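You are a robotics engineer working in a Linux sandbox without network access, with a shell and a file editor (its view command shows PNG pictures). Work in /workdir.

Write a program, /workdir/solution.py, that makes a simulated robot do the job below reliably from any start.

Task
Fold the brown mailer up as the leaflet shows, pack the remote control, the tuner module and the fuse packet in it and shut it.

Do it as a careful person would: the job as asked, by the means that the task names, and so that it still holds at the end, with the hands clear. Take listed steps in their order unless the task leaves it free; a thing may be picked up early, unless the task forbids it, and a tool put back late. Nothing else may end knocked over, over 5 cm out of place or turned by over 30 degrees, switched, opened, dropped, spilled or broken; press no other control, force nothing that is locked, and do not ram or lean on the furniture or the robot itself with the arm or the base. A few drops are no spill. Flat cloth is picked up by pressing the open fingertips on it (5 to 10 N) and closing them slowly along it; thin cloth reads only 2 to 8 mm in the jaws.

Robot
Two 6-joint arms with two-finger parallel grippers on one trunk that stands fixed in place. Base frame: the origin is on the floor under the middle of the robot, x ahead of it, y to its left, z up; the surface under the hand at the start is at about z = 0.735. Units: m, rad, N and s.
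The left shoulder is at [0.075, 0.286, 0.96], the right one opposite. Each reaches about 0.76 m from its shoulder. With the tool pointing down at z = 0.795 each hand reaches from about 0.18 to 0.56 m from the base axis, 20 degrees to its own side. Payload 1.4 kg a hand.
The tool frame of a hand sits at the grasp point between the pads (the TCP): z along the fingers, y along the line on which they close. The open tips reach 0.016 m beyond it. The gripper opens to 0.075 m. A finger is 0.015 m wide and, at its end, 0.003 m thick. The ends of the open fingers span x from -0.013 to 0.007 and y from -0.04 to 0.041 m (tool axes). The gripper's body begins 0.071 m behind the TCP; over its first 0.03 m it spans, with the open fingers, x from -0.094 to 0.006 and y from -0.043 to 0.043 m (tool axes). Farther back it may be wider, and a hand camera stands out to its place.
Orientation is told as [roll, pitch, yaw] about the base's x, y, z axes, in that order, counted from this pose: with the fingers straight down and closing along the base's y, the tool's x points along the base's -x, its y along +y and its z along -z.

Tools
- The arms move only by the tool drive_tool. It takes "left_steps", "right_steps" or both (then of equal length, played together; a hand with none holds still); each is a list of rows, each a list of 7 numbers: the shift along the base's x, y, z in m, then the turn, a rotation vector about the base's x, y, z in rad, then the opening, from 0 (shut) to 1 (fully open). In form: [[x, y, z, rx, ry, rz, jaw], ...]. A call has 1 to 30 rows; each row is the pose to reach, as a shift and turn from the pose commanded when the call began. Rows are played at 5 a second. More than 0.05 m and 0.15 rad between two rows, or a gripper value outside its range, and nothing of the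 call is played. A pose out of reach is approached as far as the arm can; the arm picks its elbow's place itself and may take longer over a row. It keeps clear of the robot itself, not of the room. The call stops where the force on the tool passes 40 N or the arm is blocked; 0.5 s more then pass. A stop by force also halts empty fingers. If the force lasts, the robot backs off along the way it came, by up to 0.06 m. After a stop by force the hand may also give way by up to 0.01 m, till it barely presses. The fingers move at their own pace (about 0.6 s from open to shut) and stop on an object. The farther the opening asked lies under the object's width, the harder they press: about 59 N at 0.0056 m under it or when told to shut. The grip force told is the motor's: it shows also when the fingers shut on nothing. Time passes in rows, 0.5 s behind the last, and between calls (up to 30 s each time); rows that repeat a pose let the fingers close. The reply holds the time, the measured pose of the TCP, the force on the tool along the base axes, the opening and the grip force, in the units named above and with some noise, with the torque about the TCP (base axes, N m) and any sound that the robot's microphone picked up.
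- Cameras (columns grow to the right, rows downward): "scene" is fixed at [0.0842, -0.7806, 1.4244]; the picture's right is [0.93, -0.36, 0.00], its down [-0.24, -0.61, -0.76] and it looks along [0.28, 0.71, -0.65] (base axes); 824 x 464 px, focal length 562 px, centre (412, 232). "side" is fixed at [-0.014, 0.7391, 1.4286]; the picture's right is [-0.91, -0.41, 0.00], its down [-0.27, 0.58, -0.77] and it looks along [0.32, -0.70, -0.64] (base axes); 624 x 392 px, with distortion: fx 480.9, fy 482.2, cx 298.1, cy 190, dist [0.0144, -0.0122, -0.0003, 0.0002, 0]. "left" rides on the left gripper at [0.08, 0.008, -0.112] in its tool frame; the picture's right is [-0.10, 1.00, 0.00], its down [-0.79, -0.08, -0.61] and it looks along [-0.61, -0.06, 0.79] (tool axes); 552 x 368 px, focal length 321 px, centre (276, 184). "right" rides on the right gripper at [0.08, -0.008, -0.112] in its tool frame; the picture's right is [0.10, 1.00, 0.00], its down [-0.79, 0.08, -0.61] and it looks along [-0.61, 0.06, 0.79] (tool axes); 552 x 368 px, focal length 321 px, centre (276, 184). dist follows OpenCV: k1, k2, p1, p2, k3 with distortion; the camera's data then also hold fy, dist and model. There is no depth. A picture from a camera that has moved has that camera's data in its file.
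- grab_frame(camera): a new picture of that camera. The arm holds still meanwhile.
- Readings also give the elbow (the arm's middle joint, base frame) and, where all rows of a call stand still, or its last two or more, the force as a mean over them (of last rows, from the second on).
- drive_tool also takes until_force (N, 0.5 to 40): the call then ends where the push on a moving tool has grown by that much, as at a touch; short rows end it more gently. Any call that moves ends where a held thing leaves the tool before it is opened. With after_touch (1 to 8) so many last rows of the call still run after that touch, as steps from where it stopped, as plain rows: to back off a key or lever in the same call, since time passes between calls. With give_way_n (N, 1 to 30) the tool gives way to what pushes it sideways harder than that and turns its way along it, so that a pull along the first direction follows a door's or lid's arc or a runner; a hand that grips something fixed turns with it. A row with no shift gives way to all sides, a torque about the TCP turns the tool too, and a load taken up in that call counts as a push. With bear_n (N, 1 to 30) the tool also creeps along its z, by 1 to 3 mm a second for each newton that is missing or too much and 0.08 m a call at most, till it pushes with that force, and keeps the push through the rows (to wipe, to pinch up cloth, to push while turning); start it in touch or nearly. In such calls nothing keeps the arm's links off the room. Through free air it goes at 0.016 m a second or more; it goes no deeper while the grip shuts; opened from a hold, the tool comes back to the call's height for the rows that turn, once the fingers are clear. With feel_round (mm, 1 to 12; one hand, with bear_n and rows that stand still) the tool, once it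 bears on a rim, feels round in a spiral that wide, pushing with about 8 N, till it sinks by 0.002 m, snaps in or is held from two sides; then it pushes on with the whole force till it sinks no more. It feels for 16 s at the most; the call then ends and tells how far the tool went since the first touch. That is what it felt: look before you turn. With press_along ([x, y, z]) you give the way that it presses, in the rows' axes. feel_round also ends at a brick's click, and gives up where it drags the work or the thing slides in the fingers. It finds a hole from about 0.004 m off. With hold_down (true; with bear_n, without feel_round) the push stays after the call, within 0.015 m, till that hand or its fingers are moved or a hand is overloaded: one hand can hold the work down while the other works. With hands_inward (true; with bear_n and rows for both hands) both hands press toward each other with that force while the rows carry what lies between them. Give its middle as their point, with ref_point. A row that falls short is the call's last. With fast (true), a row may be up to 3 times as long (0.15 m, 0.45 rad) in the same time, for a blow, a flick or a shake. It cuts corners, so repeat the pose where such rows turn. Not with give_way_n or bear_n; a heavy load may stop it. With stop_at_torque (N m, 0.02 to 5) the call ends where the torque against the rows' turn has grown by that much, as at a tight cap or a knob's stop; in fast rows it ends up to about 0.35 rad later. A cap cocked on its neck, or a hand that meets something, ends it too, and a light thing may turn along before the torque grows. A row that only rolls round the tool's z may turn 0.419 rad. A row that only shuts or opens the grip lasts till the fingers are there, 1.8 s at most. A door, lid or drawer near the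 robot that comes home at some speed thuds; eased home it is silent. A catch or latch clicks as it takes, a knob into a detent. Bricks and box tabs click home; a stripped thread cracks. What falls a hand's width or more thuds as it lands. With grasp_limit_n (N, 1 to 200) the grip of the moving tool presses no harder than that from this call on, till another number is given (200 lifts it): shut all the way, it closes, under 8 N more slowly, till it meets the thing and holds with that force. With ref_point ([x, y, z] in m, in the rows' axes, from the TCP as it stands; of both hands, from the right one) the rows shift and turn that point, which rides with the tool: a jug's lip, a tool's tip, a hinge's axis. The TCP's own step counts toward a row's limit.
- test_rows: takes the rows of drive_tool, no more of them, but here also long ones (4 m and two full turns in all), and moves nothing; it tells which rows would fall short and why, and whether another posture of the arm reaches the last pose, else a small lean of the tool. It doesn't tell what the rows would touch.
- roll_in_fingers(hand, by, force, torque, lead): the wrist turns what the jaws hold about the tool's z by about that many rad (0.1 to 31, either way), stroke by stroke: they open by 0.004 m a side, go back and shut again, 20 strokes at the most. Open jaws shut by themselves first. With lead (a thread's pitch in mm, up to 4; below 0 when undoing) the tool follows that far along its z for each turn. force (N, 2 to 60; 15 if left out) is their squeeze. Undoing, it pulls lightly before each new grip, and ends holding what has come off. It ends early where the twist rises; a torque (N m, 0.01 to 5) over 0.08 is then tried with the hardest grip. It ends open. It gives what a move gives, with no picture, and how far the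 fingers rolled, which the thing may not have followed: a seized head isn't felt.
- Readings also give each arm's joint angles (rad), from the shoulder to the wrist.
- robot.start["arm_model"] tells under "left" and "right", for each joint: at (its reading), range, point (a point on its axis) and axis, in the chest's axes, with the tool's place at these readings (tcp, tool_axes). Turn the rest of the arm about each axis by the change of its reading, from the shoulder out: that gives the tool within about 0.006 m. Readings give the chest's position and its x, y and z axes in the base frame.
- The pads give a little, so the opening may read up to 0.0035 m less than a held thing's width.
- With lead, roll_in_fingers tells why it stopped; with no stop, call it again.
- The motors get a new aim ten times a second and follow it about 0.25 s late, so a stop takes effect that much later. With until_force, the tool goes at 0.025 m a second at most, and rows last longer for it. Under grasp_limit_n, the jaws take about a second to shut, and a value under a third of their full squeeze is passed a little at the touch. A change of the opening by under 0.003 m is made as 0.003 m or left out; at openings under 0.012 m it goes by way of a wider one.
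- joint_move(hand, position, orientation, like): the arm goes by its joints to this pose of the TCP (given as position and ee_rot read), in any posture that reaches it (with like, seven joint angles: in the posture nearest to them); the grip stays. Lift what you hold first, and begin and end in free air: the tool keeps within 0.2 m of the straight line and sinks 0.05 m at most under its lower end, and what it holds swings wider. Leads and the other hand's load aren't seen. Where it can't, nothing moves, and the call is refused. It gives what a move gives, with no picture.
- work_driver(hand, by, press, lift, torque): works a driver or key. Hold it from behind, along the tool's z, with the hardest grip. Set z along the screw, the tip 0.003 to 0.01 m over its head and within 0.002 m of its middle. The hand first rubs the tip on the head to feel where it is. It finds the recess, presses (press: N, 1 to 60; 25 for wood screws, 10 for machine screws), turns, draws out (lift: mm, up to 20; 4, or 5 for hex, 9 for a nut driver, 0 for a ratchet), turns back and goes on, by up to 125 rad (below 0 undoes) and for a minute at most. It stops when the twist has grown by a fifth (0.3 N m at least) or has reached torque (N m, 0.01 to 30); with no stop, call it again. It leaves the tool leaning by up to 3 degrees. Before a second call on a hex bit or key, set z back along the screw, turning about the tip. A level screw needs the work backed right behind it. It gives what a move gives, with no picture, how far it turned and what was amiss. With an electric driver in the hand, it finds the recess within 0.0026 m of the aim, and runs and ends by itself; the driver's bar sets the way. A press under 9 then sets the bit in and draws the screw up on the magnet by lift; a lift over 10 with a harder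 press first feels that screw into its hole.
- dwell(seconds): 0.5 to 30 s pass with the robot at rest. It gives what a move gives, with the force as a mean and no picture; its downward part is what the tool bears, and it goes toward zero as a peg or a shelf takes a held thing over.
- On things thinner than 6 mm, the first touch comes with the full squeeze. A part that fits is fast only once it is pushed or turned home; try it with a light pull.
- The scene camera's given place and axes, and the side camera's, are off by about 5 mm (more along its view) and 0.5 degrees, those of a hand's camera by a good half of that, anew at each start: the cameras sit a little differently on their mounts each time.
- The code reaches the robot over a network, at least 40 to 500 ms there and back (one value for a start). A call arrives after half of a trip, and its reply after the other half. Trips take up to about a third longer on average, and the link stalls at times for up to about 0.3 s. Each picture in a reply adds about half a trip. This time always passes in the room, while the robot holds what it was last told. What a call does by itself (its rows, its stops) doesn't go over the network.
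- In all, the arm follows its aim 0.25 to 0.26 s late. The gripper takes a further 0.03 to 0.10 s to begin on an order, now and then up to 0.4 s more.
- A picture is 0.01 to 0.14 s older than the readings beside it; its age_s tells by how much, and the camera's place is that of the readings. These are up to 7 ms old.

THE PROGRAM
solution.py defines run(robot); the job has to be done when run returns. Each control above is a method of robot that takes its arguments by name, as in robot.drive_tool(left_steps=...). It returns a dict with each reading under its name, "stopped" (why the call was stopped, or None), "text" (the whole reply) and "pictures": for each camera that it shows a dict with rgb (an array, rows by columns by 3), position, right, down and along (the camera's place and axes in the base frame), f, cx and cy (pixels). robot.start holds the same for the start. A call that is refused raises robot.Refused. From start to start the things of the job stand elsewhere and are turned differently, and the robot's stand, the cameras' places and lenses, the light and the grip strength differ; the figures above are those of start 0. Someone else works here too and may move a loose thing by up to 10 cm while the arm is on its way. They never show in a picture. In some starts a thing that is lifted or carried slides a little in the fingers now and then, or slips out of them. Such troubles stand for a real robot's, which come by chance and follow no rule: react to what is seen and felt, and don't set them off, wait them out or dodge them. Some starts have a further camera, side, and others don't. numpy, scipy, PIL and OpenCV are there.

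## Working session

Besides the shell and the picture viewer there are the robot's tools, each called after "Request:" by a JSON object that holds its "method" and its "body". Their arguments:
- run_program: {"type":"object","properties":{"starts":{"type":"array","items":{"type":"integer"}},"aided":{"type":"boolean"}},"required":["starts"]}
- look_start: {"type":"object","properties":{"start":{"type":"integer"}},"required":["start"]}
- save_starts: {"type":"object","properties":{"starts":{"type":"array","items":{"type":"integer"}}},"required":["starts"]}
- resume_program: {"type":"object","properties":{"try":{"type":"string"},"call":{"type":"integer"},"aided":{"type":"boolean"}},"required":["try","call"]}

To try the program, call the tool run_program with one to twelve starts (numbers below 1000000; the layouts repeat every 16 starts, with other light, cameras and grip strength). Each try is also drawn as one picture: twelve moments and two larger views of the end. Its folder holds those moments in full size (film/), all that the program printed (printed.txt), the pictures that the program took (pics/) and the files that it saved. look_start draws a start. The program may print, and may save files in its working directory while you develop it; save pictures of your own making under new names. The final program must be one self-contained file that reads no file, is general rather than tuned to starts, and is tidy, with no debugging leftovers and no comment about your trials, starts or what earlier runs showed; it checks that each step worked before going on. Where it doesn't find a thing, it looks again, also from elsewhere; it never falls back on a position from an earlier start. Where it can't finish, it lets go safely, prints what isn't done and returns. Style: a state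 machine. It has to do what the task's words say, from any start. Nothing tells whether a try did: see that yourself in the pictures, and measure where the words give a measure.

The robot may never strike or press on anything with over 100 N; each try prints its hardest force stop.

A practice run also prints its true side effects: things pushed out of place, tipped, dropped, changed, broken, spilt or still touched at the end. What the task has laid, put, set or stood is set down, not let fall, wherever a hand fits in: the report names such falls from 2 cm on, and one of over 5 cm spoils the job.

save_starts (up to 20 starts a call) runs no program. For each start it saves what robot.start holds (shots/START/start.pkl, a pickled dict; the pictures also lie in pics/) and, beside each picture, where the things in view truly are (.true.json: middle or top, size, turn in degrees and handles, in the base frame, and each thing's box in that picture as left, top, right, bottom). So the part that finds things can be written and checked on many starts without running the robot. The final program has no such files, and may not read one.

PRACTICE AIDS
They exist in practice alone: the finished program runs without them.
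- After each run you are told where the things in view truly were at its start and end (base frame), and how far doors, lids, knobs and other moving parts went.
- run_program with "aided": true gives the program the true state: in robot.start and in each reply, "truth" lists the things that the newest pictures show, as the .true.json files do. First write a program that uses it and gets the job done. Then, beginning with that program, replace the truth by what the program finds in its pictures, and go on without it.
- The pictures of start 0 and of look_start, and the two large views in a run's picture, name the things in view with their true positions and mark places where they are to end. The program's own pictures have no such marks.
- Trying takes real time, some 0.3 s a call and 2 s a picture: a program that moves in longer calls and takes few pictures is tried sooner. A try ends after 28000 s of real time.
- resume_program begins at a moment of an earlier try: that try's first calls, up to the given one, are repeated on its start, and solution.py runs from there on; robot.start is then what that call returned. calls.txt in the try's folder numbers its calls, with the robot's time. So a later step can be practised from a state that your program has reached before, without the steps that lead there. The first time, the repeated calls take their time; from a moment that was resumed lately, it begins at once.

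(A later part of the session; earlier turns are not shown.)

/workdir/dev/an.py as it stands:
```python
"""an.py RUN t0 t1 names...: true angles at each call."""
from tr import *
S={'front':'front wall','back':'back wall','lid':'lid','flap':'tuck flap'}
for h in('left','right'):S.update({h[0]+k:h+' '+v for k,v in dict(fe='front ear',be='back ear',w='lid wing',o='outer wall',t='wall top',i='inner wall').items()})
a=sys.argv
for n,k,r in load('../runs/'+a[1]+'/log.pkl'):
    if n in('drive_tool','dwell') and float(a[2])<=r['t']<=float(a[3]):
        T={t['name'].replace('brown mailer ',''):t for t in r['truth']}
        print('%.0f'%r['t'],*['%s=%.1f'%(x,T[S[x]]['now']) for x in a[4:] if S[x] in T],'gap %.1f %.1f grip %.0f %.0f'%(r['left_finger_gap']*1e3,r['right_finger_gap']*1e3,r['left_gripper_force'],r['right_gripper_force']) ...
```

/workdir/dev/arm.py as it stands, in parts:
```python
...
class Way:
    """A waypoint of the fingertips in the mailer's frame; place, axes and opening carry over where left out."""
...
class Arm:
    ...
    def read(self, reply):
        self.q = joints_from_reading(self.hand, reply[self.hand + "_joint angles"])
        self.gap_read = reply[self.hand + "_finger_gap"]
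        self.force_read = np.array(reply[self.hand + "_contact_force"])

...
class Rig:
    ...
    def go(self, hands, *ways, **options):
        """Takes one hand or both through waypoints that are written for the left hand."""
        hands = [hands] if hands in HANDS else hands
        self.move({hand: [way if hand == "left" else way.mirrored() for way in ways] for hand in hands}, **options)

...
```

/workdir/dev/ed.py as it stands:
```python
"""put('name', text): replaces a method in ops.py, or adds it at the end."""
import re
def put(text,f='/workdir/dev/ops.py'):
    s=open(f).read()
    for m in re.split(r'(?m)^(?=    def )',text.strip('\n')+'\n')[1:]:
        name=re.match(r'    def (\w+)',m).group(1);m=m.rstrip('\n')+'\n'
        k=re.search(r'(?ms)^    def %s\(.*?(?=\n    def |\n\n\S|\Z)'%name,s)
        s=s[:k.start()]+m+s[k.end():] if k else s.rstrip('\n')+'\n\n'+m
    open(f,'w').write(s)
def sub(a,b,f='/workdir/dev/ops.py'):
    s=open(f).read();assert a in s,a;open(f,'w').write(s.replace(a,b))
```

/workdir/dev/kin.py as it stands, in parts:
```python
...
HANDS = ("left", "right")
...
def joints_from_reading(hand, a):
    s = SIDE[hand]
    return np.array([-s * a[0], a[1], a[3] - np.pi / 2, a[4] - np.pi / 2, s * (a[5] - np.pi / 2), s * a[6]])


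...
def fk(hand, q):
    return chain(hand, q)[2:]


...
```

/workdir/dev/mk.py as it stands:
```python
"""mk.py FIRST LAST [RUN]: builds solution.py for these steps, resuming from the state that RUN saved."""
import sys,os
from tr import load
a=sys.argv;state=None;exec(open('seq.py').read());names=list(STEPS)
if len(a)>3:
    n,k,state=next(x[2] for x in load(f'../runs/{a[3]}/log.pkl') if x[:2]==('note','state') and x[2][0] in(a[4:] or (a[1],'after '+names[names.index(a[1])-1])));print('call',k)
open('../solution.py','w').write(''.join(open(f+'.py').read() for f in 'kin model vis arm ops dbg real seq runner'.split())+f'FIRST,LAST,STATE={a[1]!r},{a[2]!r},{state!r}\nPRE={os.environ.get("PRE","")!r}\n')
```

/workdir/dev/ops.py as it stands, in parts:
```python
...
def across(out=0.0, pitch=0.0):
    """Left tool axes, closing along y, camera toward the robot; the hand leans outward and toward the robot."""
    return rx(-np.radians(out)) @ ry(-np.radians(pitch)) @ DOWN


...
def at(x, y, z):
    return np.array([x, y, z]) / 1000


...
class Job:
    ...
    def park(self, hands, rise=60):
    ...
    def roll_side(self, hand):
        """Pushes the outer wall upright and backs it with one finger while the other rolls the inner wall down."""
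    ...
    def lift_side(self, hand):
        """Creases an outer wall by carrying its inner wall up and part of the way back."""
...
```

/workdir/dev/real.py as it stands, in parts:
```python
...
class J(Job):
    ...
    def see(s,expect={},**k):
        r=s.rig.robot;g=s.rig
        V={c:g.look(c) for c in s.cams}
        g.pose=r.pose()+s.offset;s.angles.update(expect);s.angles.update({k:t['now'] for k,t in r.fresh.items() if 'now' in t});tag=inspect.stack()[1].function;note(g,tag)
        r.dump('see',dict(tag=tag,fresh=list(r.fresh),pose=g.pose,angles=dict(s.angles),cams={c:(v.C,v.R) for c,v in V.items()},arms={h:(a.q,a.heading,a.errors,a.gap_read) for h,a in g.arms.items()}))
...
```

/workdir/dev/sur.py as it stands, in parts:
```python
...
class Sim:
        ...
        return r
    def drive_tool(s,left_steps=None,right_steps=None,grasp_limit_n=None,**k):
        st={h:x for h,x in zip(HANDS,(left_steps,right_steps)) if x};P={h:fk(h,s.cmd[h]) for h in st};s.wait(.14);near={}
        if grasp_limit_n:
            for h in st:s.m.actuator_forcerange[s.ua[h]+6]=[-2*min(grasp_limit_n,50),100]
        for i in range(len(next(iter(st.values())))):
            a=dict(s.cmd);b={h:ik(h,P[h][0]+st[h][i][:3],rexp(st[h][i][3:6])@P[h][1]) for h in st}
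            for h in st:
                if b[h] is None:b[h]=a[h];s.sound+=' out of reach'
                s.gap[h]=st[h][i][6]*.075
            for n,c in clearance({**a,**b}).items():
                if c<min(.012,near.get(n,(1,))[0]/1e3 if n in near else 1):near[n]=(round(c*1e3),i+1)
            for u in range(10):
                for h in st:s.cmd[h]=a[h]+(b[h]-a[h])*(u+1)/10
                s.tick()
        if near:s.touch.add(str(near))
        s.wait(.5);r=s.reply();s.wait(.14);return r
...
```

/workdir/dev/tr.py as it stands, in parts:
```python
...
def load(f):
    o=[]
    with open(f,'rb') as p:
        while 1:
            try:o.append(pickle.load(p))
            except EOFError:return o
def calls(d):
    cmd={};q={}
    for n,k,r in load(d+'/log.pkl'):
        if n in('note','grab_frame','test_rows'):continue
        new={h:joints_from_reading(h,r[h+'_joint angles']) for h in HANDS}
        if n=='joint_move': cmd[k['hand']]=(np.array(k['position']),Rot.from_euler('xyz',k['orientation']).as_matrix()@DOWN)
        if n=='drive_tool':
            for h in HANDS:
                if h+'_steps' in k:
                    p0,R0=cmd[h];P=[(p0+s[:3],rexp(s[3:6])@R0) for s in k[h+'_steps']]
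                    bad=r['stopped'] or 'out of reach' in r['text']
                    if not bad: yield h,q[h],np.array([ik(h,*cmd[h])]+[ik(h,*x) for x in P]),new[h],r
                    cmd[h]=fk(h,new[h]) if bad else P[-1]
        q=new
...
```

Request:
{"method": "resume_program", "body": {"try": "019_start8", "call": 151, "aided": true}}

```text
start 8: the program ran to its end; ended at 308 s after 30 calls; force stops 0; side effects: pk mailer right side is still touched; pk mailer right inner is still touched; pk board is still touched; pk mailer left back ear is still touched; picture: runs/023_start8/film.png
truly, at the start (base frame, m): brown mailer middle [0.36, 0.005, 0.747], turned -90.0 degrees; remote control middle [0.419, 0.387, 0.754], turned -159.0 degrees; brown mailer inside top [0.364, 0.005, 0.749], turned -90.0 degrees; tuner module middle [0.575, -0.282, 0.754], turned 179.0 degrees; fuse packet middle [0.358, -0.346, 0.754], turned -142.0 degrees; brown mailer left front ear middle [0.269, 0.124, 0.747], turned to -0.0 degrees (shut 90.0, open 0.0); brown mailer right front ear middle [0.271, -0.116, 0.747], turned to -0.0 degrees (shut 90.0, open 0.0); brown mailer right wall top middle [0.362, -0.168, 0.747], turned to -0.0 degrees (shut 90.0, open 0.0); brown mailer right outer wall middle [0.361, -0.129, 0.747], turned to 0.0 degrees (shut 90.0, open 0.0); brown mailer right inner wall middle [0.362, -0.206, 0.747], turned to -0.0 degrees (shut 90.0, open 0.0); brown mailer front wall middle [0.269, 0.004, 0.747], turned to 0.0 degrees (shut 90.0, open 0.0); brown mailer left outer wall middle [0.359, 0.139, 0.747], turned to 0.0 degrees (shut 90.0, open 0.0); brown mailer left wall top middle [0.359, 0.178, 0.747], turned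 to -0.0 degrees (shut 90.0, open 0.0); brown mailer left inner wall middle [0.359, 0.216, 0.747], turned to -0.0 degrees (shut 90.0, open 0.0); brown mailer right back ear middle [0.452, -0.115, 0.747], turned to 0.0 degrees (shut 90.0, open 0.0); brown mailer left back ear middle [0.45, 0.125, 0.747], turned to 0.0 degrees (shut 90.0, open 0.0)
truly, at the end (base frame, m): brown mailer middle [0.415, 0.01, 0.748], turned -90.0 degrees; remote control middle [0.42, 0.387, 0.754], turned -159.0 degrees; brown mailer inside top [0.419, 0.01, 0.75], turned -90.0 degrees; tuner module middle [0.576, -0.282, 0.754], turned 179.0 degrees; fuse packet middle [0.358, -0.346, 0.754], turned -142.0 degrees; brown mailer right outer wall middle [0.415, -0.089, 0.785], turned to 89.7 degrees (shut 90.0, open 0.0); brown mailer right inner wall middle [0.415, -0.082, 0.785], turned to 91.7 degrees (shut 90.0, open 0.0); brown mailer right front ear middle [0.383, -0.085, 0.784], turned to 89.5 degrees (shut 90.0, open 0.0); brown mailer right back ear middle [0.446, -0.085, 0.783], turned to 89.5 degrees (shut 90.0, open 0.0); brown mailer right wall top middle [0.415, -0.085, 0.82], turned to 88.8 degrees (shut 90.0, open 0.0); brown mailer left front ear middle [0.381, 0.112, 0.782], turned to 73.5 degrees (shut 90.0, open 0.0); brown mailer front wall middle [0.357, 0.009, 0.784], turned to 88.6 degrees (shut 90.0, open 0.0); brown mailer left back ear middle [0.446, 0.096, 0.781], turned to 110.7 degrees (shut 90.0, open 0.0); brown mailer left outer wall middle [0.414, 0.143, 0.748], turned to 0.8 degrees (shut 90.0, open 0.0); black work board middle [0.441, 0.005, 0.74], turned -90.0 degrees; brown mailer back wall middle [0.471, 0.01, 0.784], turned to 91.1 degrees (shut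 90.0, open 0.0)
truly, parts that move: brown mailer left front ear turns from 90 (shut) to 0 (open) degrees: -0 at the start, -0 to 73.5 on the way, 73.5 at the end; brown mailer right front ear turns from 90 (shut) to 0 (open) degrees: -0 at the start, -0 to 92.7 on the way, 89.5 at the end; brown mailer right wall top turns from 90 (shut) to 0 (open) degrees: -0 at the start, -0 to 90.5 on the way, 88.8 at the end; brown mailer right outer wall turns from 90 (shut) to 0 (open) degrees: 0 at the start, 0 to 90.4 on the way, 89.7 at the end; brown mailer right inner wall turns from 90 (shut) to 0 (open) degrees: -0 at the start, -0 to 124.2 on the way, 91.7 at the end; brown mailer front wall turns from 90 (shut) to 0 (open) degrees: 0 at the start, 0 to 88.6 on the way, 88.6 at the end; brown mailer left outer wall turns from 90 (shut) to 0 (open) degrees: 0 at the start, 0 to 0.8 on the way, 0.8 at the end; brown mailer left wall top turns from 90 (shut) to 0 (open) degrees: -0 at the start, -0 to 4.4 on the way, 4.4 at the end
```

```bash
cd /workdir/dev; grep '!' ../runs/023_start8/log.txt ; python3 an.py 023_start8 262 390 front back ro rt ri rfe rbe
```

```text
261 ! stopped in row 8 (right hand): the held thing left the tool; the commanded pose is now the measured one
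273 ! stopped in row 4 (right hand): the held thing left the tool; the commanded pose is now the measured one
275 ! stopped in row 2 (right hand): the held thing left the tool; the commanded pose is now the measured one
283 ! stopped in row 4 (right hand): the held thing left the tool; the commanded pose is now the measured one heard: click, click
262 front=86.9 back=91.2 ro=90.4 rt=52.3 ri=123.1 rfe=90.0 rbe=90.1 gap 70.9 12.7 grip 2 4
265 front=87.4 back=91.2 ro=89.5 rt=72.2 ri=101.0 rfe=89.7 rbe=89.5 gap 70.9 17.8 grip 1 1
267 front=87.8 back=91.2 ro=89.8 rt=69.5 ri=108.4 rfe=89.5 rbe=89.5 gap 70.9 11.1 grip 1 6
270 front=87.8 back=91.2 ro=89.8 rt=69.5 ri=108.5 rfe=89.5 rbe=89.5 gap 70.9 11.1 grip 2 5
272 front=87.8 back=91.2 ro=89.8 rt=69.8 ri=108.2 rfe=89.5 rbe=89.5 gap 70.9 15.1 grip 1 0
273 front=88.1 back=91.1 ro=89.9 rt=69.2 ri=109.7 rfe=89.5 rbe=89.6 gap 71.0 10.5 grip 2 6
275 front=88.1 back=91.2 ro=90.0 rt=69.0 ri=110.7 rfe=89.6 rbe=89.6 gap 70.9 9.7 grip 1 2
276 front=88.1 back=91.2 ro=90.0 rt=69.2 ri=110.5 rfe=89.6 rbe=89.6 gap 70.9 9.6 grip 1 1
280 front=88.1 back=91.2 ro=89.9 rt=69.8 ri=109.8 rfe=89.5 rbe=89.6 gap 70.9 9.6 grip 1 1
281 front=88.2 back=91.2 ro=89.7 rt=70.5 ri=104.8 rfe=89.5 rbe=89.5 gap 70.9 15.0 grip 1 1
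283 front=88.4 back=91.1 ro=90.0 rt=80.3 ri=100.0 rfe=89.6 rbe=89.6 gap 71.0 8.8 grip 2 33
286 front=88.5 back=91.1 ro=90.0 rt=82.1 ri=98.2 rfe=89.6 rbe=89.6 gap 70.6 9.6 grip 0 4
289 front=88.5 back=91.1 ro=89.7 rt=87.6 ri=92.8 rfe=89.5 rbe=89.5 gap 70.7 9.6 grip 0 3
290 front=88.5 back=91.1 ro=90.1 rt=89.4 ri=91.0 rfe=89.7 rbe=89.7 gap 70.7 14.6 grip 0 0
292 front=88.5 back=91.1 ro=90.3 rt=90.0 ri=90.4 rfe=89.9 rbe=89.8 gap 70.7 9.0 grip 0 33
295 front=88.5 back=91.1 ro=90.2 rt=90.0 ri=90.4 rfe=89.7 rbe=89.7 gap 70.7 9.0 grip 0 33
297 front=88.5 back=91.1 ro=89.8 rt=90.5 ri=89.7 rfe=89.5 rbe=89.5 gap 70.7 15.1 grip 0 1
299 front=88.5 back=91.1 ro=90.0 rt=90.5 ri=89.9 rfe=89.6 rbe=89.6 gap 70.7 8.8 grip 0 35
302 front=88.5 back=91.1 ro=89.6 rt=90.5 ri=89.9 rfe=89.5 rbe=89.5 gap 70.7 8.8 grip 0 35
303 front=88.5 back=91.1 ro=89.7 rt=90.5 ri=89.2 rfe=89.5 rbe=89.5 gap 70.7 15.0 grip 0 1
305 front=88.5 back=91.1 ro=89.6 rt=90.4 ri=89.0 rfe=89.5 rbe=89.5 gap 70.7 39.6 grip 0 0
307 front=88.6 back=91.1 ro=89.7 rt=88.8 ri=91.7 rfe=89.5 rbe=89.5 gap 70.9 8.6 grip 0 60
```

```bash
cd /workdir/dev; python3 - <<'E'
from tr import *
for n,k,r in load('../runs/023_start8/log.pkl'):
    if n=='drive_tool' and r['t']>262:
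        T={t['name'].replace('brown mailer ',''):t for t in r['truth']};a=np.radians(np.cumsum([T['right '+x]['now'] for x in('outer wall','wall top','inner wall')]));L=np.array([71,6.9,71.9])
        q=joints_from_reading('right',r['right_joint angles']);p,R=fk('right',q)
        print('%.1f'%r['t'],'tab y %.2f z %.2f'%(98.2+L@np.cos(a),1.5+L@np.sin(a)),'F',r['right_contact_force'],'tip',((p+R[:,2]*.015)*1e3).round(1).tolist(),'palm',((p+R@[.007,0,-.064])*1e3).round(1).tolist(),'gap %.1f'%(r['right_finger_gap']*1e3),r['right_gripper_force'],'%.1f'%(k['right_steps'][-1][6]*75),len(k['right_steps']))
E
```

```text
262.4 tab y 86.95 z 4.97 F [-2.0, -0.5, 3.1] tip [423.9, -93.0, 763.2] palm [381.6, -92.2, 830.3] gap 12.7 3.8 14.0 3
264.7 tab y 83.13 z 3.35 F [-1.1, -0.9, 21.6] tip [424.5, -93.2, 749.7] palm [381.7, -90.5, 816.3] gap 17.8 1.4 18.0 5
267.0 tab y 89.11 z 3.10 F [0.8, 1.2, 22.2] tip [423.5, -98.7, 748.0] palm [381.2, -96.6, 815.1] gap 11.1 5.6 10.5 6
270.3 tab y 89.23 z 3.09 F [1.1, 3.6, 18.9] tip [424.3, -97.6, 748.3] palm [381.8, -95.8, 815.2] gap 11.1 4.7 10.5 13
271.7 tab y 89.22 z 3.06 F [-0.7, -1.9, 19.2] tip [423.9, -94.7, 749.2] palm [381.5, -92.9, 816.2] gap 15.1 0.1 15.0 4
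273.4 tab y 90.37 z 3.08 F [-1.5, -0.7, 6.1] tip [426.7, -96.2, 749.4] palm [384.1, -95.1, 816.3] gap 10.5 6.0 9.8 6
274.8 tab y 91.38 z 3.07 F [-1.2, 0.1, 5.4] tip [426.7, -96.6, 749.4] palm [384.0, -95.4, 816.3] gap 9.7 1.7 9.8 5
276.4 tab y 91.37 z 3.05 F [0.6, 1.3, 20.4] tip [423.9, -98.8, 748.1] palm [381.5, -97.4, 815.1] gap 9.6 1.2 9.8 5
279.7 tab y 91.23 z 3.00 F [-0.3, 1.3, 18.3] tip [426.1, -97.3, 749.3] palm [383.4, -96.2, 816.1] gap 9.6 1.1 9.8 13
281.2 tab y 85.81 z 3.21 F [0.1, -3.0, 20.0] tip [423.8, -94.8, 749.0] palm [381.4, -93.6, 816.1] gap 15.0 1.1 15.0 4
283.4 tab y 91.78 z 1.76 F [-2.6, -0.1, 5.5] tip [426.6, -96.1, 748.1] palm [383.7, -95.7, 814.8] gap 8.8 32.7 9.1 6
285.6 tab y 91.74 z 1.55 F [-1.0, 0.3, 18.9] tip [425.2, -97.9, 747.2] palm [382.6, -97.4, 814.2] gap 9.6 3.9 9.1 5
288.8 tab y 91.80 z 0.92 F [1.3, 1.2, 17.4] tip [426.0, -97.3, 747.0] palm [383.1, -97.1, 813.7] gap 9.6 3.3 9.1 13
290.2 tab y 91.80 z 0.66 F [-0.8, -2.7, 19.4] tip [424.0, -95.3, 746.7] palm [381.6, -93.9, 813.7] gap 14.6 0.4 15.0 4
292.1 tab y 91.81 z 0.57 F [0.8, 0.2, 20.0] tip [423.2, -99.3, 745.1] palm [381.1, -98.5, 812.3] gap 9.0 32.7 8.4 6
295.4 tab y 91.81 z 0.58 F [2.8, 1.9, 16.4] tip [425.7, -97.2, 746.5] palm [383.1, -96.9, 813.4] gap 9.0 32.7 8.4 13
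296.8 tab y 91.55 z 0.56 F [0.6, -0.9, 19.2] tip [424.2, -96.7, 747.3] palm [381.9, -94.3, 814.3] gap 15.1 0.9 15.0 4
298.6 tab y 91.80 z 0.54 F [1.3, 1.3, 19.7] tip [422.8, -99.2, 744.9] palm [380.9, -97.7, 812.3] gap 8.8 34.9 7.7 6
301.9 tab y 91.80 z 0.59 F [2.3, 2.8, 15.7] tip [424.8, -98.2, 746.0] palm [382.6, -97.3, 813.2] gap 8.8 35.1 7.7 13
303.3 tab y 90.92 z 0.58 F [0.0, -2.0, 19.3] tip [424.8, -96.5, 747.2] palm [381.8, -94.0, 813.8] gap 15.0 0.8 15.0 4
304.8 tab y 90.54 z 0.61 F [-1.8, -2.4, 1.2] tip [423.2, -82.1, 747.2] palm [380.8, -80.2, 814.1] gap 39.6 0.1 40.0 4
307.4 tab y 91.93 z 0.78 F [4.1, 4.8, -2.2] tip [420.2, -97.6, 748.5] palm [379.4, -95.7, 816.5] gap 8.6 60.1 0.0 7
```

```bash
cd /workdir/dev; python3 - <<'E'
s=open('seq.py').read()
i=s.index('press1=');k=s.index("free=")
s=s[:i]+'''press1="""A=j.astride;g.heard=''
j.go(W,A(3,14,push=2),A(4,14,push=7),A(4,14,push=7))
j.go(W,A(15,14,4,push=7),A(15,14,2,push=7))
j.go(W,A(28,14,4,push=7),A(28,14,push=7),A(20,14,push=7))
j.go(W,A(28,14,push=4),A(28,14,push=0),A(20,14))
for k in range(3):
    if 'click' in g.heard:break
    j.go(W,A(20,17,1),A(22,17,2),A(22,9.1,1),A(22,9.1,4));j.go(W,A(30,9.1),A(30,9.1),A(20,9.1))
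j.go(W,A(20,17,1),A(25,17),A(10,17))
j.go(W,A(2,40));j.see();j.go(W,A(8,14))""",
roll2='j.park(H);j.see();j.lift_side(H);j.roll_side(H)',
press2="""A=j.astride;g.heard=''
j.go(H,A(2,14,2),A(2,9.3,1),A(2,9.3,4))
j.go(H,A(15,9.3,4),A(15,9.3,2))
j.go(H,A(30,9.3,4),A(30,9.3),A(20,9.3))
j.go(H,A(25,9.3,2),A(25,13,1),A(25,13),A(15,13))
for k in range(3):
    if 'click' in g.heard:break
    j.go(H,A(20,17,1),A(22,17,2),A(22,9.1,1),A(22,9.1,4));j.go(H,A(30,9.1),A(30,9.1),A(20,9.1))
j.go(H,A(20,17,1),A(25,17),A(10,17))
j.go(H,A(2,40));j.see()""",
'''+s[k:]
open('seq.py','w').write(s)
E
cat > tab.py <<'E'
from tr import *
a=sys.argv
for n,k,r in load('../runs/'+a[1]+'/log.pkl'):
    if n=='drive_tool' and r['t']>float(a[2]):
      for h in HANDS:
        T={t['name'].replace('brown mailer ',''):t for t in r['truth']}
        if h+'_steps' not in k or any(h+' '+x not in T for x in('outer wall','wall top','inner wall')):continue
        b=[T[h+' '+x]['now'] for x in('outer wall','wall top','inner wall')];A=np.radians(np.cumsum(b));L=np.array([71,6.9,71.9])
        if A[2]>4:print('%.0f'%r['t'],h[0],*b,'tab %.1f %.1f'%(98.2+L@np.cos(A),1.5+L@np.sin(A)),'F',*np.round(r[h+'_contact_force']).astype(int),'gap %.1f/%.1f'%(r[h+'_finger_gap']*1e3,k[h+'_steps'][-1][6]*75),round(r[h+'_gripper_force']),'CLICK'*('click' in r['text']),'stop'*bool(r['stopped']),*[T[x]['now'] for x in('front wall','back wall') if x in T])
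E
PRE="r.verbose=1" python3 mk.py press1 free 023_start8
```

```text
call 157
```

Request:
{"method": "resume_program", "body": {"try": "023_start8", "call": 157, "aided": true}}

```text
start 8: the program ran to its end; ended at 364 s after 55 calls; force stops 0; side effects: none; picture: runs/024_start8/film.png
truly, at the start (base frame, m): brown mailer middle [0.36, 0.005, 0.747], turned -90.0 degrees; remote control middle [0.419, 0.387, 0.754], turned -159.0 degrees; brown mailer inside top [0.364, 0.005, 0.749], turned -90.0 degrees; tuner module middle [0.575, -0.282, 0.754], turned 179.0 degrees; fuse packet middle [0.358, -0.346, 0.754], turned -142.0 degrees; brown mailer left front ear middle [0.269, 0.124, 0.747], turned to -0.0 degrees (shut 90.0, open 0.0); brown mailer right front ear middle [0.271, -0.116, 0.747], turned to -0.0 degrees (shut 90.0, open 0.0); brown mailer right wall top middle [0.362, -0.168, 0.747], turned to -0.0 degrees (shut 90.0, open 0.0); brown mailer right outer wall middle [0.361, -0.129, 0.747], turned to 0.0 degrees (shut 90.0, open 0.0); brown mailer right inner wall middle [0.362, -0.206, 0.747], turned to -0.0 degrees (shut 90.0, open 0.0); brown mailer front wall middle [0.269, 0.004, 0.747], turned to 0.0 degrees (shut 90.0, open 0.0); brown mailer left outer wall middle [0.359, 0.139, 0.747], turned to 0.0 degrees (shut 90.0, open 0.0); brown mailer left wall top middle [0.359, 0.178, 0.747], turned to -0.0 degrees (shut 90.0, open 0.0); brown mailer left inner wall middle [0.359, 0.216, 0.747], turned to -0.0 degrees (shut 90.0, open 0.0); brown mailer right back ear middle [0.452, -0.115, 0.747], turned to 0.0 degrees (shut 90.0, open 0.0); brown mailer left back ear middle [0.45, 0.125, 0.747], turned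 to 0.0 degrees (shut 90.0, open 0.0)
truly, at the end (base frame, m): brown mailer middle [0.378, 0.007, 0.787], turned -92.0 degrees; remote control middle [0.42, 0.387, 0.754], turned -159.0 degrees; brown mailer inside top [0.382, 0.007, 0.785], turned -92.0 degrees; tuner module middle [0.576, -0.282, 0.754], turned 179.0 degrees; fuse packet middle [0.358, -0.346, 0.754], turned -142.0 degrees; brown mailer right wall top middle [0.414, -0.138, 0.829], turned to 38.2 degrees (shut 90.0, open 0.0); brown mailer left wall top middle [0.423, 0.148, 0.829], turned to 39.9 degrees (shut 90.0, open 0.0); brown mailer right inner wall middle [0.426, -0.105, 0.84], turned to 69.8 degrees (shut 90.0, open 0.0); brown mailer right outer wall middle [0.393, -0.115, 0.807], turned to 50.9 degrees (shut 90.0, open 0.0); brown mailer right front ear middle [0.373, -0.088, 0.842], turned to 89.1 degrees (shut 90.0, open 0.0); brown mailer left front ear middle [0.379, 0.102, 0.842], turned to 88.7 degrees (shut 90.0, open 0.0); brown mailer left outer wall middle [0.401, 0.127, 0.807], turned to 51.0 degrees (shut 90.0, open 0.0); brown mailer left inner wall middle [0.433, 0.115, 0.841], turned to 67.4 degrees (shut 90.0, open 0.0); brown mailer right back ear middle [0.449, -0.092, 0.773], turned to 85.7 degrees (shut 90.0, open 0.0); brown mailer left back ear middle [0.455, 0.103, 0.773], turned to 82.3 degrees (shut 90.0, open 0.0); brown mailer front wall middle [0.355, 0.007, 0.856], turned to 76.8 degrees (shut 90.0, open 0.0)
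truly, parts that move: brown mailer left front ear turns from 90 (shut) to 0 (open) degrees: -0 at the start, -0 to 92.8 on the way, 88.7 at the end; brown mailer right front ear turns from 90 (shut) to 0 (open) degrees: -0 at the start, -0 to 92.7 on the way, 89.1 at the end; brown mailer right wall top turns from 90 (shut) to 0 (open) degrees: -0 at the start, -0 to 70.1 on the way, 38.2 at the end; brown mailer right outer wall turns from 90 (shut) to 0 (open) degrees: 0 at the start, 0 to 90.4 on the way, 50.9 at the end; brown mailer right inner wall turns from 90 (shut) to 0 (open) degrees: -0 at the start, -0 to 124.2 on the way, 69.8 at the end; brown mailer front wall turns from 90 (shut) to 0 (open) degrees: 0 at the start, 0 to 88.8 on the way, 76.8 at the end; brown mailer left outer wall turns from 90 (shut) to 0 (open) degrees: 0 at the start, 0 to 90.4 on the way, 51 at the end; brown mailer left wall top turns from 90 (shut) to 0 (open) degrees: -0 at the start, -0 to 71.8 on the way, 39.9 at the end
```

```bash
cd /workdir/dev; python3 tab.py 024_start8 260; tail -4 ../runs/024_start8/log.txt
```

```text
266 r 90.4 54.5 122.1 tab 88.3 4.7 F -2 6 7 gap 15.0/14.0 0   87.0 91.2
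268 r 90.3 56.8 120.4 tab 88.9 4.4 F -1 6 18 gap 14.8/14.0 0   87.0 91.2
270 r 89.8 69.6 108.1 tab 88.9 3.1 F 0 8 24 gap 15.0/14.0 0   87.3 91.2
273 r 89.8 70.1 107.6 tab 88.8 3.0 F -2 -1 25 gap 15.3/14.0 1   87.4 91.2
276 r 90.0 69.5 110.5 tab 91.7 3.0 F -1 2 6 gap 9.2/9.1 3  stop 87.6 91.2
277 r 90.0 69.5 110.6 tab 91.9 3.0 F 2 4 22 gap 9.1/9.1 2   87.6 91.2
280 r 89.9 69.9 110.1 tab 91.7 3.0 F 1 3 20 gap 9.1/9.1 2   87.6 91.2
282 r 90.0 69.5 110.5 tab 91.7 3.0 F 1 2 22 gap 9.2/9.1 3   88.0 91.2
283 r 90.0 69.5 110.5 tab 91.7 3.0 F -1 2 5 gap 9.2/9.1 3  stop 88.0 91.2
286 r 90.0 69.6 110.4 tab 91.7 3.0 F 1 2 20 gap 9.2/9.1 3   88.0 91.2
289 r 89.9 69.3 109.6 tab 90.4 3.1 F 3 3 22 gap 10.1/9.1 6   88.3 91.2
292 r 89.9 69.3 109.6 tab 90.4 3.1 F 4 4 20 gap 10.0/9.1 6   88.3 91.2
294 r 89.9 69.4 109.5 tab 90.4 3.1 F -2 -2 12 gap 17.2/17.0 0   88.3 91.2
295 r 89.4 62.5 94.8 tab 64.4 9.7 F -2 -3 3 gap 40.2/40.0 0   88.4 91.2
297 r 89.9 65.3 111.4 tab 87.8 3.6 F 1 3 9 gap 13.0/14.0 0   88.8 91.2
325 l 90.3 54.9 121.0 tab 87.4 4.7 F 0 0 0 gap 12.3/14.0 3  stop
326 l 90.3 55.4 120.8 tab 87.7 4.6 F -2 1 0 gap 12.3/14.0 2  
326 r 89.9 66.4 110.4 tab 87.9 3.5 F 0 0 5 gap 13.1/14.0 0  
328 l 90.4 57.6 122.0 tab 91.9 4.3 F -1 -1 6 gap 8.2/9.3 60  
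330 l 90.4 57.6 121.9 tab 91.7 4.3 F -4 -2 14 gap 8.2/9.3 60  
333 l 90.4 58.3 121.3 tab 91.8 4.2 F -5 0 20 gap 8.2/9.3 60  
336 l 90.4 69.5 110.5 tab 91.7 3.0 F -2 2 14 gap 14.0/13.0 4  
338 l 90.0 69.7 110.3 tab 91.7 3.0 F -1 0 8 gap 9.2/9.1 6  stop
340 l 89.9 69.8 110.2 tab 91.7 3.0 F 1 -3 21 gap 9.1/9.1 5  
340 r 89.8 67.2 109.8 tab 88.1 3.4 F 0 0 3 gap 13.0/14.0 1  
342 l 89.9 70.6 109.5 tab 91.8 2.9 F 0 -2 19 gap 9.1/9.1 5  
345 l 90.0 69.2 109.3 tab 89.9 3.1 F -1 0 22 gap 10.5/9.1 10  
347 l 89.9 69.3 109.4 tab 90.1 3.1 F -1 -2 21 gap 10.3/9.1 8  
350 l 89.9 70.7 109.4 tab 91.8 2.9 F 0 -2 20 gap 9.4/9.1 5  
352 l 89.9 71.8 108.3 tab 91.8 2.8 F 0 1 8 gap 9.2/9.1 5  stop
354 l 89.9 71.8 108.2 tab 91.6 2.8 F -1 -1 19 gap 9.4/9.1 5  
354 r 89.8 67.7 109.2 tab 87.9 3.4 F 1 0 4 gap 13.0/14.0 0  
356 l 90.0 69.4 109.4 tab 90.2 3.0 F -4 3 15 gap 17.4/17.0 1  
357 l 90.4 67.2 90.9 tab 65.0 8.2 F -3 4 6 gap 40.6/40.0 2  
360     rt=38 ro=58 ri=71 lo=75 lt=39 li=70 rbe=86 lbe=86 l(0,1,0)41 r(-1,-0,-2)40
364     ro=51 front=77 lo=51 lbe=82 l(-3,0,-1)40 r(-4,1,-0)40
364 <module> l(-6,3,-7)F(-3,0,-1) r(-3,-0,-2)F(-4,1,-0) (378,7,40) -2 
364 == end 212
```

```bash
cd /workdir/dev; python3 - <<'E'
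from ed import *
put('''
    def astride(self, force, gap, rows=3, z=15, push=-1, out=0):
        """Waypoint of a hand astride a side wall, with its palm bearing on the wall's top."""
        R = across(out, 34)
        return Way(at(14, 98.5 - gap / 2 - out if gap else 94.5, z), R, gap / 1000, (0, push, -force),
                   np.cross(R @ at(7, 0, -79), -force * Z) * (z < 20), rows=rows)
''')
s=open('seq.py').read()
i=s.index('press1=');k=s.index("roll2=")
s=s[:i]+'''press1="""A=j.astride;g.heard='';K=dict(push=4,out=-6)
j.go(W,A(3,17,1),A(3,17,**K),A(4,17,**K))
j.go(W,A(20,17,4,**K),A(20,17,2,**K))
j.go(W,A(27,17,4,**K),A(27,17,**K),A(20,17,**K))
j.go(W,A(33,17,4,**K),A(33,17,**K),A(20,17,**K))
for o,p in((-4,2),(-2,1),(0,0),(-4,3),(-8,5),(-11,7)):
    if 'click' in g.heard:break
    j.go(W,A(28,17,2,**K),A(28,17,6,out=o,push=p),A(20,17,2,out=o,push=p));K=dict(push=p,out=o)
j.go(W,A(20,17),A(25,17),A(10,17))
j.go(W,A(2,40));j.see();j.go(W,A(8,14))""",
'''+s[k:]
open('seq.py','w').write(s)
E
PRE="r.verbose=1" python3 mk.py press1 press1 023_start8
```

```text
call 157
```

Request:
{"method": "resume_program", "body": {"try": "023_start8", "call": 157, "aided": true}}

```text
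start 8: the program ran to its end; ended at 298 s after 17 calls; force stops 0; side effects: pk mailer front is still touched; pk mailer right side is still touched; pk mailer right inner is still touched; pk board is still touched; pk mailer left back ear is still touched; pk mailer right roll is still touched; picture: runs/025_start8/film.png
truly, at the start (base frame, m): brown mailer middle [0.36, 0.005, 0.747], turned -90.0 degrees; remote control middle [0.419, 0.387, 0.754], turned -159.0 degrees; brown mailer inside top [0.364, 0.005, 0.749], turned -90.0 degrees; tuner module middle [0.575, -0.282, 0.754], turned 179.0 degrees; fuse packet middle [0.358, -0.346, 0.754], turned -142.0 degrees; brown mailer left front ear middle [0.269, 0.124, 0.747], turned to -0.0 degrees (shut 90.0, open 0.0); brown mailer right front ear middle [0.271, -0.116, 0.747], turned to -0.0 degrees (shut 90.0, open 0.0); brown mailer right wall top middle [0.362, -0.168, 0.747], turned to -0.0 degrees (shut 90.0, open 0.0); brown mailer right outer wall middle [0.361, -0.129, 0.747], turned to 0.0 degrees (shut 90.0, open 0.0); brown mailer right inner wall middle [0.362, -0.206, 0.747], turned to -0.0 degrees (shut 90.0, open 0.0); brown mailer front wall middle [0.269, 0.004, 0.747], turned to 0.0 degrees (shut 90.0, open 0.0); brown mailer left outer wall middle [0.359, 0.139, 0.747], turned to 0.0 degrees (shut 90.0, open 0.0); brown mailer left wall top middle [0.359, 0.178, 0.747], turned to -0.0 degrees (shut 90.0, open 0.0); brown mailer left inner wall middle [0.359, 0.216, 0.747], turned to -0.0 degrees (shut 90.0, open 0.0); brown mailer right back ear middle [0.452, -0.115, 0.747], turned to 0.0 degrees (shut 90.0, open 0.0); brown mailer left back ear middle [0.45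, 0.125, 0.747], turned to 0.0 degrees (shut 90.0, open 0.0)
truly, at the end (base frame, m): brown mailer middle [0.414, 0.009, 0.747], turned -89.0 degrees; remote control middle [0.419, 0.387, 0.754], turned -159.0 degrees; brown mailer inside top [0.418, 0.009, 0.749], turned -89.0 degrees; tuner module middle [0.576, -0.282, 0.754], turned 179.0 degrees; fuse packet middle [0.358, -0.346, 0.754], turned -142.0 degrees; brown mailer right outer wall middle [0.415, -0.09, 0.783], turned to 89.8 degrees (shut 90.0, open 0.0); brown mailer right inner wall middle [0.415, -0.081, 0.786], turned to 109.0 degrees (shut 90.0, open 0.0); brown mailer right front ear middle [0.383, -0.087, 0.782], turned to 89.5 degrees (shut 90.0, open 0.0); brown mailer right wall top middle [0.415, -0.086, 0.82], turned to 67.8 degrees (shut 90.0, open 0.0); brown mailer left front ear middle [0.379, 0.11, 0.782], turned to 73.5 degrees (shut 90.0, open 0.0); brown mailer front wall middle [0.356, 0.008, 0.783], turned to 88.3 degrees (shut 90.0, open 0.0); brown mailer left back ear middle [0.445, 0.095, 0.781], turned to 111.4 degrees (shut 90.0, open 0.0); black work board middle [0.441, 0.005, 0.74], turned -90.0 degrees; brown mailer left outer wall middle [0.412, 0.143, 0.747], turned to 0.3 degrees (shut 90.0, open 0.0); brown mailer back wall middle [0.47, 0.01, 0.783], turned to 91.2 degrees (shut 90.0, open 0.0); brown mailer right lid wing middle [0.471, -0.104, 0.873], turned to -1.5 degrees (shut 90.0, open 0.0)
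truly, parts that move: brown mailer left front ear turns from 90 (shut) to 0 (open) degrees: -0 at the start, -0 to 73.5 on the way, 73.5 at the end; brown mailer right front ear turns from 90 (shut) to 0 (open) degrees: -0 at the start, -0 to 90 on the way, 89.5 at the end; brown mailer right wall top turns from 90 (shut) to 0 (open) degrees: -0 at the start, -0 to 70 on the way, 67.8 at the end; brown mailer right outer wall turns from 90 (shut) to 0 (open) degrees: 0 at the start, 0 to 90.4 on the way, 89.8 at the end; brown mailer right inner wall turns from 90 (shut) to 0 (open) degrees: -0 at the start, -0 to 122.8 on the way, 109 at the end; brown mailer front wall turns from 90 (shut) to 0 (open) degrees: 0 at the start, 0 to 88.3 on the way, 88.3 at the end; brown mailer left outer wall turns from 90 (shut) to 0 (open) degrees: 0 at the start, 0 to 0.3 on the way, 0.3 at the end; brown mailer left wall top turns from 90 (shut) to 0 (open) degrees: -0 at the start, -0 to -0 on the way, -0 at the end
```

```bash
cd /workdir/dev; python3 tab.py 025_start8 260
```

```text
265 r 90.4 53.5 122.7 tab 87.9 4.8 F -1 3 5 gap 16.9/17.0 2   87.2 91.2
268 r 90.3 57.2 120.2 tab 89.1 4.4 F -2 5 21 gap 16.6/17.0 0   87.2 91.2
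270 r 90.1 64.4 114.1 tab 90.1 3.6 F -2 4 20 gap 16.6/17.0 0   87.3 91.2
273 r 89.9 69.2 109.8 tab 90.5 3.1 F -2 5 21 gap 16.6/17.0 0   87.4 91.2
276 r 89.9 69.5 109.5 tab 90.5 3.0 F 1 5 19 gap 16.5/17.0 0   87.4 91.2
279 r 89.8 69.6 109.3 tab 90.4 3.0 F -1 3 20 gap 16.5/17.0 0   87.4 91.2
282 r 89.8 69.6 109.2 tab 90.2 3.0 F 0 4 19 gap 16.4/17.0 0   87.4 91.2
284 r 89.8 69.7 109.0 tab 90.1 3.0 F -1 4 20 gap 16.4/17.0 0   87.5 91.2
287 r 89.9 69.3 109.5 tab 90.2 3.1 F -2 3 20 gap 17.9/17.0 7   87.7 91.2
290 r 90.0 69.8 110.3 tab 91.8 3.0 F -1 5 20 gap 18.5/17.0 11   87.8 91.2
292 r 89.9 69.6 109.4 tab 90.5 3.0 F -2 0 6 gap 16.6/17.0 0  stop 87.8 91.2
295 r 89.8 70.0 109.1 tab 90.6 3.0 F 0 2 9 gap 16.6/17.0 0   87.8 91.2
296 r 89.9 69.2 109.8 tab 90.5 3.1 F -1 -2 2 gap 40.3/40.0 1   87.8 91.2
298 r 89.8 67.8 109.0 tab 87.8 3.4 F 1 2 7 gap 13.3/14.0 0   88.3 91.2
```

```bash
cd /workdir/dev; python3 - <<'E'
s=open('seq.py').read()
i=s.index('press1=');k=s.index("free=")
P='''"""A=j.astride;g.heard=''
j.go(W,A(8,14),A(15,14),A(15,34,1),A(28,34),A(28,34,5),A(15,34))
j.go(W,A(3,34))
for k in range(3):
    j.go(W,A(3,14,3),A(3,9.6,1),A(3,9.6,3))
    j.go(W,A(15,9.6),A(15,9.6))
    j.go(W,A(30,9.6),A(30,9.6),A(20,9.6))
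    if 'click' in g.heard:break
j.go(W,A(20,17,1),A(28,17),A(28,17,5),A(10,17))
j.go(W,A(2,40));j.see();j.go(W,A(10,14))"""'''
s=s[:i]+"press1="+P+",\nroll2='j.park(H);j.see();j.lift_side(H);j.roll_side(H)',\npress2="+P.replace('(W,','(H,')+",\n"+s[k:]
open('seq.py','w').write(s)
E
PRE="r.verbose=1" python3 mk.py press1 free 023_start8
```

```text
call 157
```

Request:
{"method": "resume_program", "body": {"try": "023_start8", "call": 157, "aided": true}}

```text
start 8: the program ran to its end; ended at 346 s after 46 calls; force stops 0; side effects: none; picture: runs/026_start8/film.png
truly, at the start (base frame, m): brown mailer middle [0.36, 0.005, 0.747], turned -90.0 degrees; remote control middle [0.419, 0.387, 0.754], turned -159.0 degrees; brown mailer inside top [0.364, 0.005, 0.749], turned -90.0 degrees; tuner module middle [0.575, -0.282, 0.754], turned 179.0 degrees; fuse packet middle [0.358, -0.346, 0.754], turned -142.0 degrees; brown mailer left front ear middle [0.269, 0.124, 0.747], turned to -0.0 degrees (shut 90.0, open 0.0); brown mailer right front ear middle [0.271, -0.116, 0.747], turned to -0.0 degrees (shut 90.0, open 0.0); brown mailer right wall top middle [0.362, -0.168, 0.747], turned to -0.0 degrees (shut 90.0, open 0.0); brown mailer right outer wall middle [0.361, -0.129, 0.747], turned to 0.0 degrees (shut 90.0, open 0.0); brown mailer right inner wall middle [0.362, -0.206, 0.747], turned to -0.0 degrees (shut 90.0, open 0.0); brown mailer front wall middle [0.269, 0.004, 0.747], turned to 0.0 degrees (shut 90.0, open 0.0); brown mailer left outer wall middle [0.359, 0.139, 0.747], turned to 0.0 degrees (shut 90.0, open 0.0); brown mailer left wall top middle [0.359, 0.178, 0.747], turned to -0.0 degrees (shut 90.0,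 open 0.0); brown mailer left inner wall middle [0.359, 0.216, 0.747], turned to -0.0 degrees (shut 90.0, open 0.0); brown mailer right back ear middle [0.452, -0.115, 0.747], turned to 0.0 degrees (shut 90.0, open 0.0); brown mailer left back ear middle [0.45, 0.125, 0.747], turned to 0.0 degrees (shut 90.0, open 0.0)
truly, at the end (base frame, m): brown mailer middle [0.414, 0.008, 0.747], turned -88.0 degrees; remote control middle [0.419, 0.387, 0.754], turned -159.0 degrees; brown mailer inside top [0.418, 0.009, 0.749], turned -88.0 degrees; tuner module middle [0.576, -0.282, 0.754], turned 179.0 degrees; fuse packet middle [0.358, -0.346, 0.754], turned -142.0 degrees; brown mailer right lid wing middle [0.475, -0.103, 0.873], turned to -1.3 degrees (shut 90.0, open 0.0); brown mailer left lid wing middle [0.468, 0.123, 0.873], turned to 0.1 degrees (shut 90.0, open 0.0); brown mailer right wall top middle [0.417, -0.087, 0.819], turned to 89.2 degrees (shut 90.0, open 0.0); brown mailer left wall top middle [0.411, 0.104, 0.819], turned to 89.6 degrees (shut 90.0, open 0.0); brown mailer right outer wall middle [0.417, -0.09, 0.783], turned to 89.6 degrees (shut 90.0, open 0.0); brown mailer left front ear middle [0.38, 0.103, 0.782], turned to 89.5 degrees (shut 90.0, open 0.0); brown mailer right front ear middle [0.385, -0.088, 0.782], turned to 89.5 degrees (shut 90.0, open 0.0); brown mailer left outer wall middle [0.411, 0.107, 0.783], turned to 89.6 degrees (shut 90.0, open 0.0); brown mailer right inner wall middle [0.417, -0.083, 0.784], turned to 90.2 degrees (shut 90.0, open 0.0); brown mailer left inner wall middle [0.411, 0.1, 0.784], turned to 89.8 degrees (shut 90.0, open 0.0); brown mailer left back ear middle [0.442, 0.104, 0.782], turned to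 89.5 degrees (shut 90.0, open 0.0)
truly, parts that move: brown mailer left front ear turns from 90 (shut) to 0 (open) degrees: -0 at the start, -0 to 90 on the way, 89.5 at the end; brown mailer right front ear turns from 90 (shut) to 0 (open) degrees: -0 at the start, -0 to 90 on the way, 89.5 at the end; brown mailer right wall top turns from 90 (shut) to 0 (open) degrees: -0 at the start, -0 to 89.9 on the way, 89.2 at the end; brown mailer right outer wall turns from 90 (shut) to 0 (open) degrees: 0 at the start, 0 to 90.4 on the way, 89.6 at the end; brown mailer right inner wall turns from 90 (shut) to 0 (open) degrees: -0 at the start, -0 to 122.8 on the way, 90.2 at the end; brown mailer front wall turns from 90 (shut) to 0 (open) degrees: 0 at the start, 0 to 89.5 on the way, 89.5 at the end; brown mailer left outer wall turns from 90 (shut) to 0 (open) degrees: 0 at the start, 0 to 90.4 on the way, 89.6 at the end; brown mailer left wall top turns from 90 (shut) to 0 (open) degrees: -0 at the start, -0 to 91.5 on the way, 89.6 at the end
```

```bash
cd /workdir/dev; python3 tab.py 026_start8 260; tail -4 ../runs/026_start8/log.txt
```

```text
268 r 88.7 76.6 83.9 tab 67.6 7.0 F -2 -2 18 gap 33.7/34.0 1   87.7 91.1
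269 r 88.7 76.3 84.2 tab 67.6 7.1 F -3 -3 9 gap 33.8/34.0 2   87.8 91.1
272 r 90.0 67.6 111.4 tab 90.6 3.2 F 2 1 0 gap 10.5/9.6 2   88.8 91.2
274 r 90.0 69.4 110.6 tab 91.7 3.0 F 0 -1 14 gap 9.4/9.6 7   88.8 91.2
277 r 90.0 69.5 110.5 tab 91.7 3.0 F -1 -1 19 gap 9.4/9.6 7   88.8 91.2
279 r 90.0 72.7 107.3 tab 91.6 2.7 F 1 1 -1 gap 9.7/9.6 0   88.5 91.1
281 r 89.9 74.0 106.2 tab 91.8 2.5 F 2 1 11 gap 9.7/9.6 1   88.6 91.1
284 r 89.7 83.3 97.0 tab 91.7 1.4 F 0 0 19 gap 9.7/9.6 0 CLICK  88.8 91.1
287 r 90.3 89.9 90.4 tab 91.7 0.6 F -1 -2 10 gap 16.9/17.0 1   89.0 91.1
289 r 89.6 89.2 90.2 tab 90.5 0.8 F -1 -2 1 gap 40.6/40.0 1   89.0 91.1
291 r 89.6 89.3 90.3 tab 90.8 0.7 F 1 2 9 gap 14.3/14.0 0   89.1 91.1
318 l 90.4 51.7 123.3 tab 86.5 5.1 F 0 1 0 gap 12.9/14.0 4  stop
318 l 90.4 52.3 123.0 tab 86.8 5.0 F -3 1 0 gap 12.7/14.0 3  
318 r 89.8 89.2 90.2 tab 90.5 0.7 F 0 0 5 gap 14.3/14.0 0  
324 l 89.1 91.5 69.6 tab 68.1 4.8 F -1 1 13 gap 33.5/34.0 0   87.9
325 l 89.4 91.2 69.7 tab 67.8 4.7 F -2 1 6 gap 33.5/34.0 1   87.9
327 l 89.9 69.1 109.9 tab 90.5 3.1 F 2 -3 3 gap 10.1/9.6 4   87.9
329 l 89.8 75.7 104.5 tab 91.8 2.3 F -1 0 4 gap 9.6/9.6 2  stop 87.9
330 l 89.8 76.2 104.0 tab 91.8 2.3 F 0 -2 7 gap 9.6/9.6 1   87.9
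330 r 89.8 89.2 90.3 tab 90.7 0.7 F 1 1 4 gap 14.3/14.0 0   87.9
333 l 89.7 80.9 99.4 tab 91.8 1.7 F 0 -1 16 gap 9.6/9.6 1 CLICK  88.8
336 l 89.7 90.2 90.1 tab 91.7 0.6 F -2 0 12 gap 16.6/17.0 0   89.5
338 l 89.6 89.7 89.7 tab 90.5 0.7 F -2 1 2 gap 39.6/40.0 0   89.5
340 l 89.6 89.7 89.8 tab 90.7 0.7 F 1 -3 7 gap 14.2/14.0 0   89.5
342 l 89.6 89.6 89.8 tab 90.5 0.7 F 0 -1 -3 gap 39.6/40.0 0  
342 r 89.6 89.2 90.2 tab 90.5 0.8 F 0 0 -1 gap 40.3/40.0 0  
345 l 89.6 89.6 89.8 tab 90.5 0.7 F -2 0 -1 gap 39.6/40.0 0  
345 r 89.6 89.2 90.2 tab 90.5 0.8 F -3 0 1 gap 40.3/40.0 0  
342      l(-0,-1,-3)40 r(-0,0,-1)40
345      l(-2,-0,-1)40 r(-3,0,1)40
345 <module> l(-4,1,-2)F(-2,-0,-1) r(-4,-2,-2)F(-3,0,1) (414,8,0) 2 
345 == end 203
```

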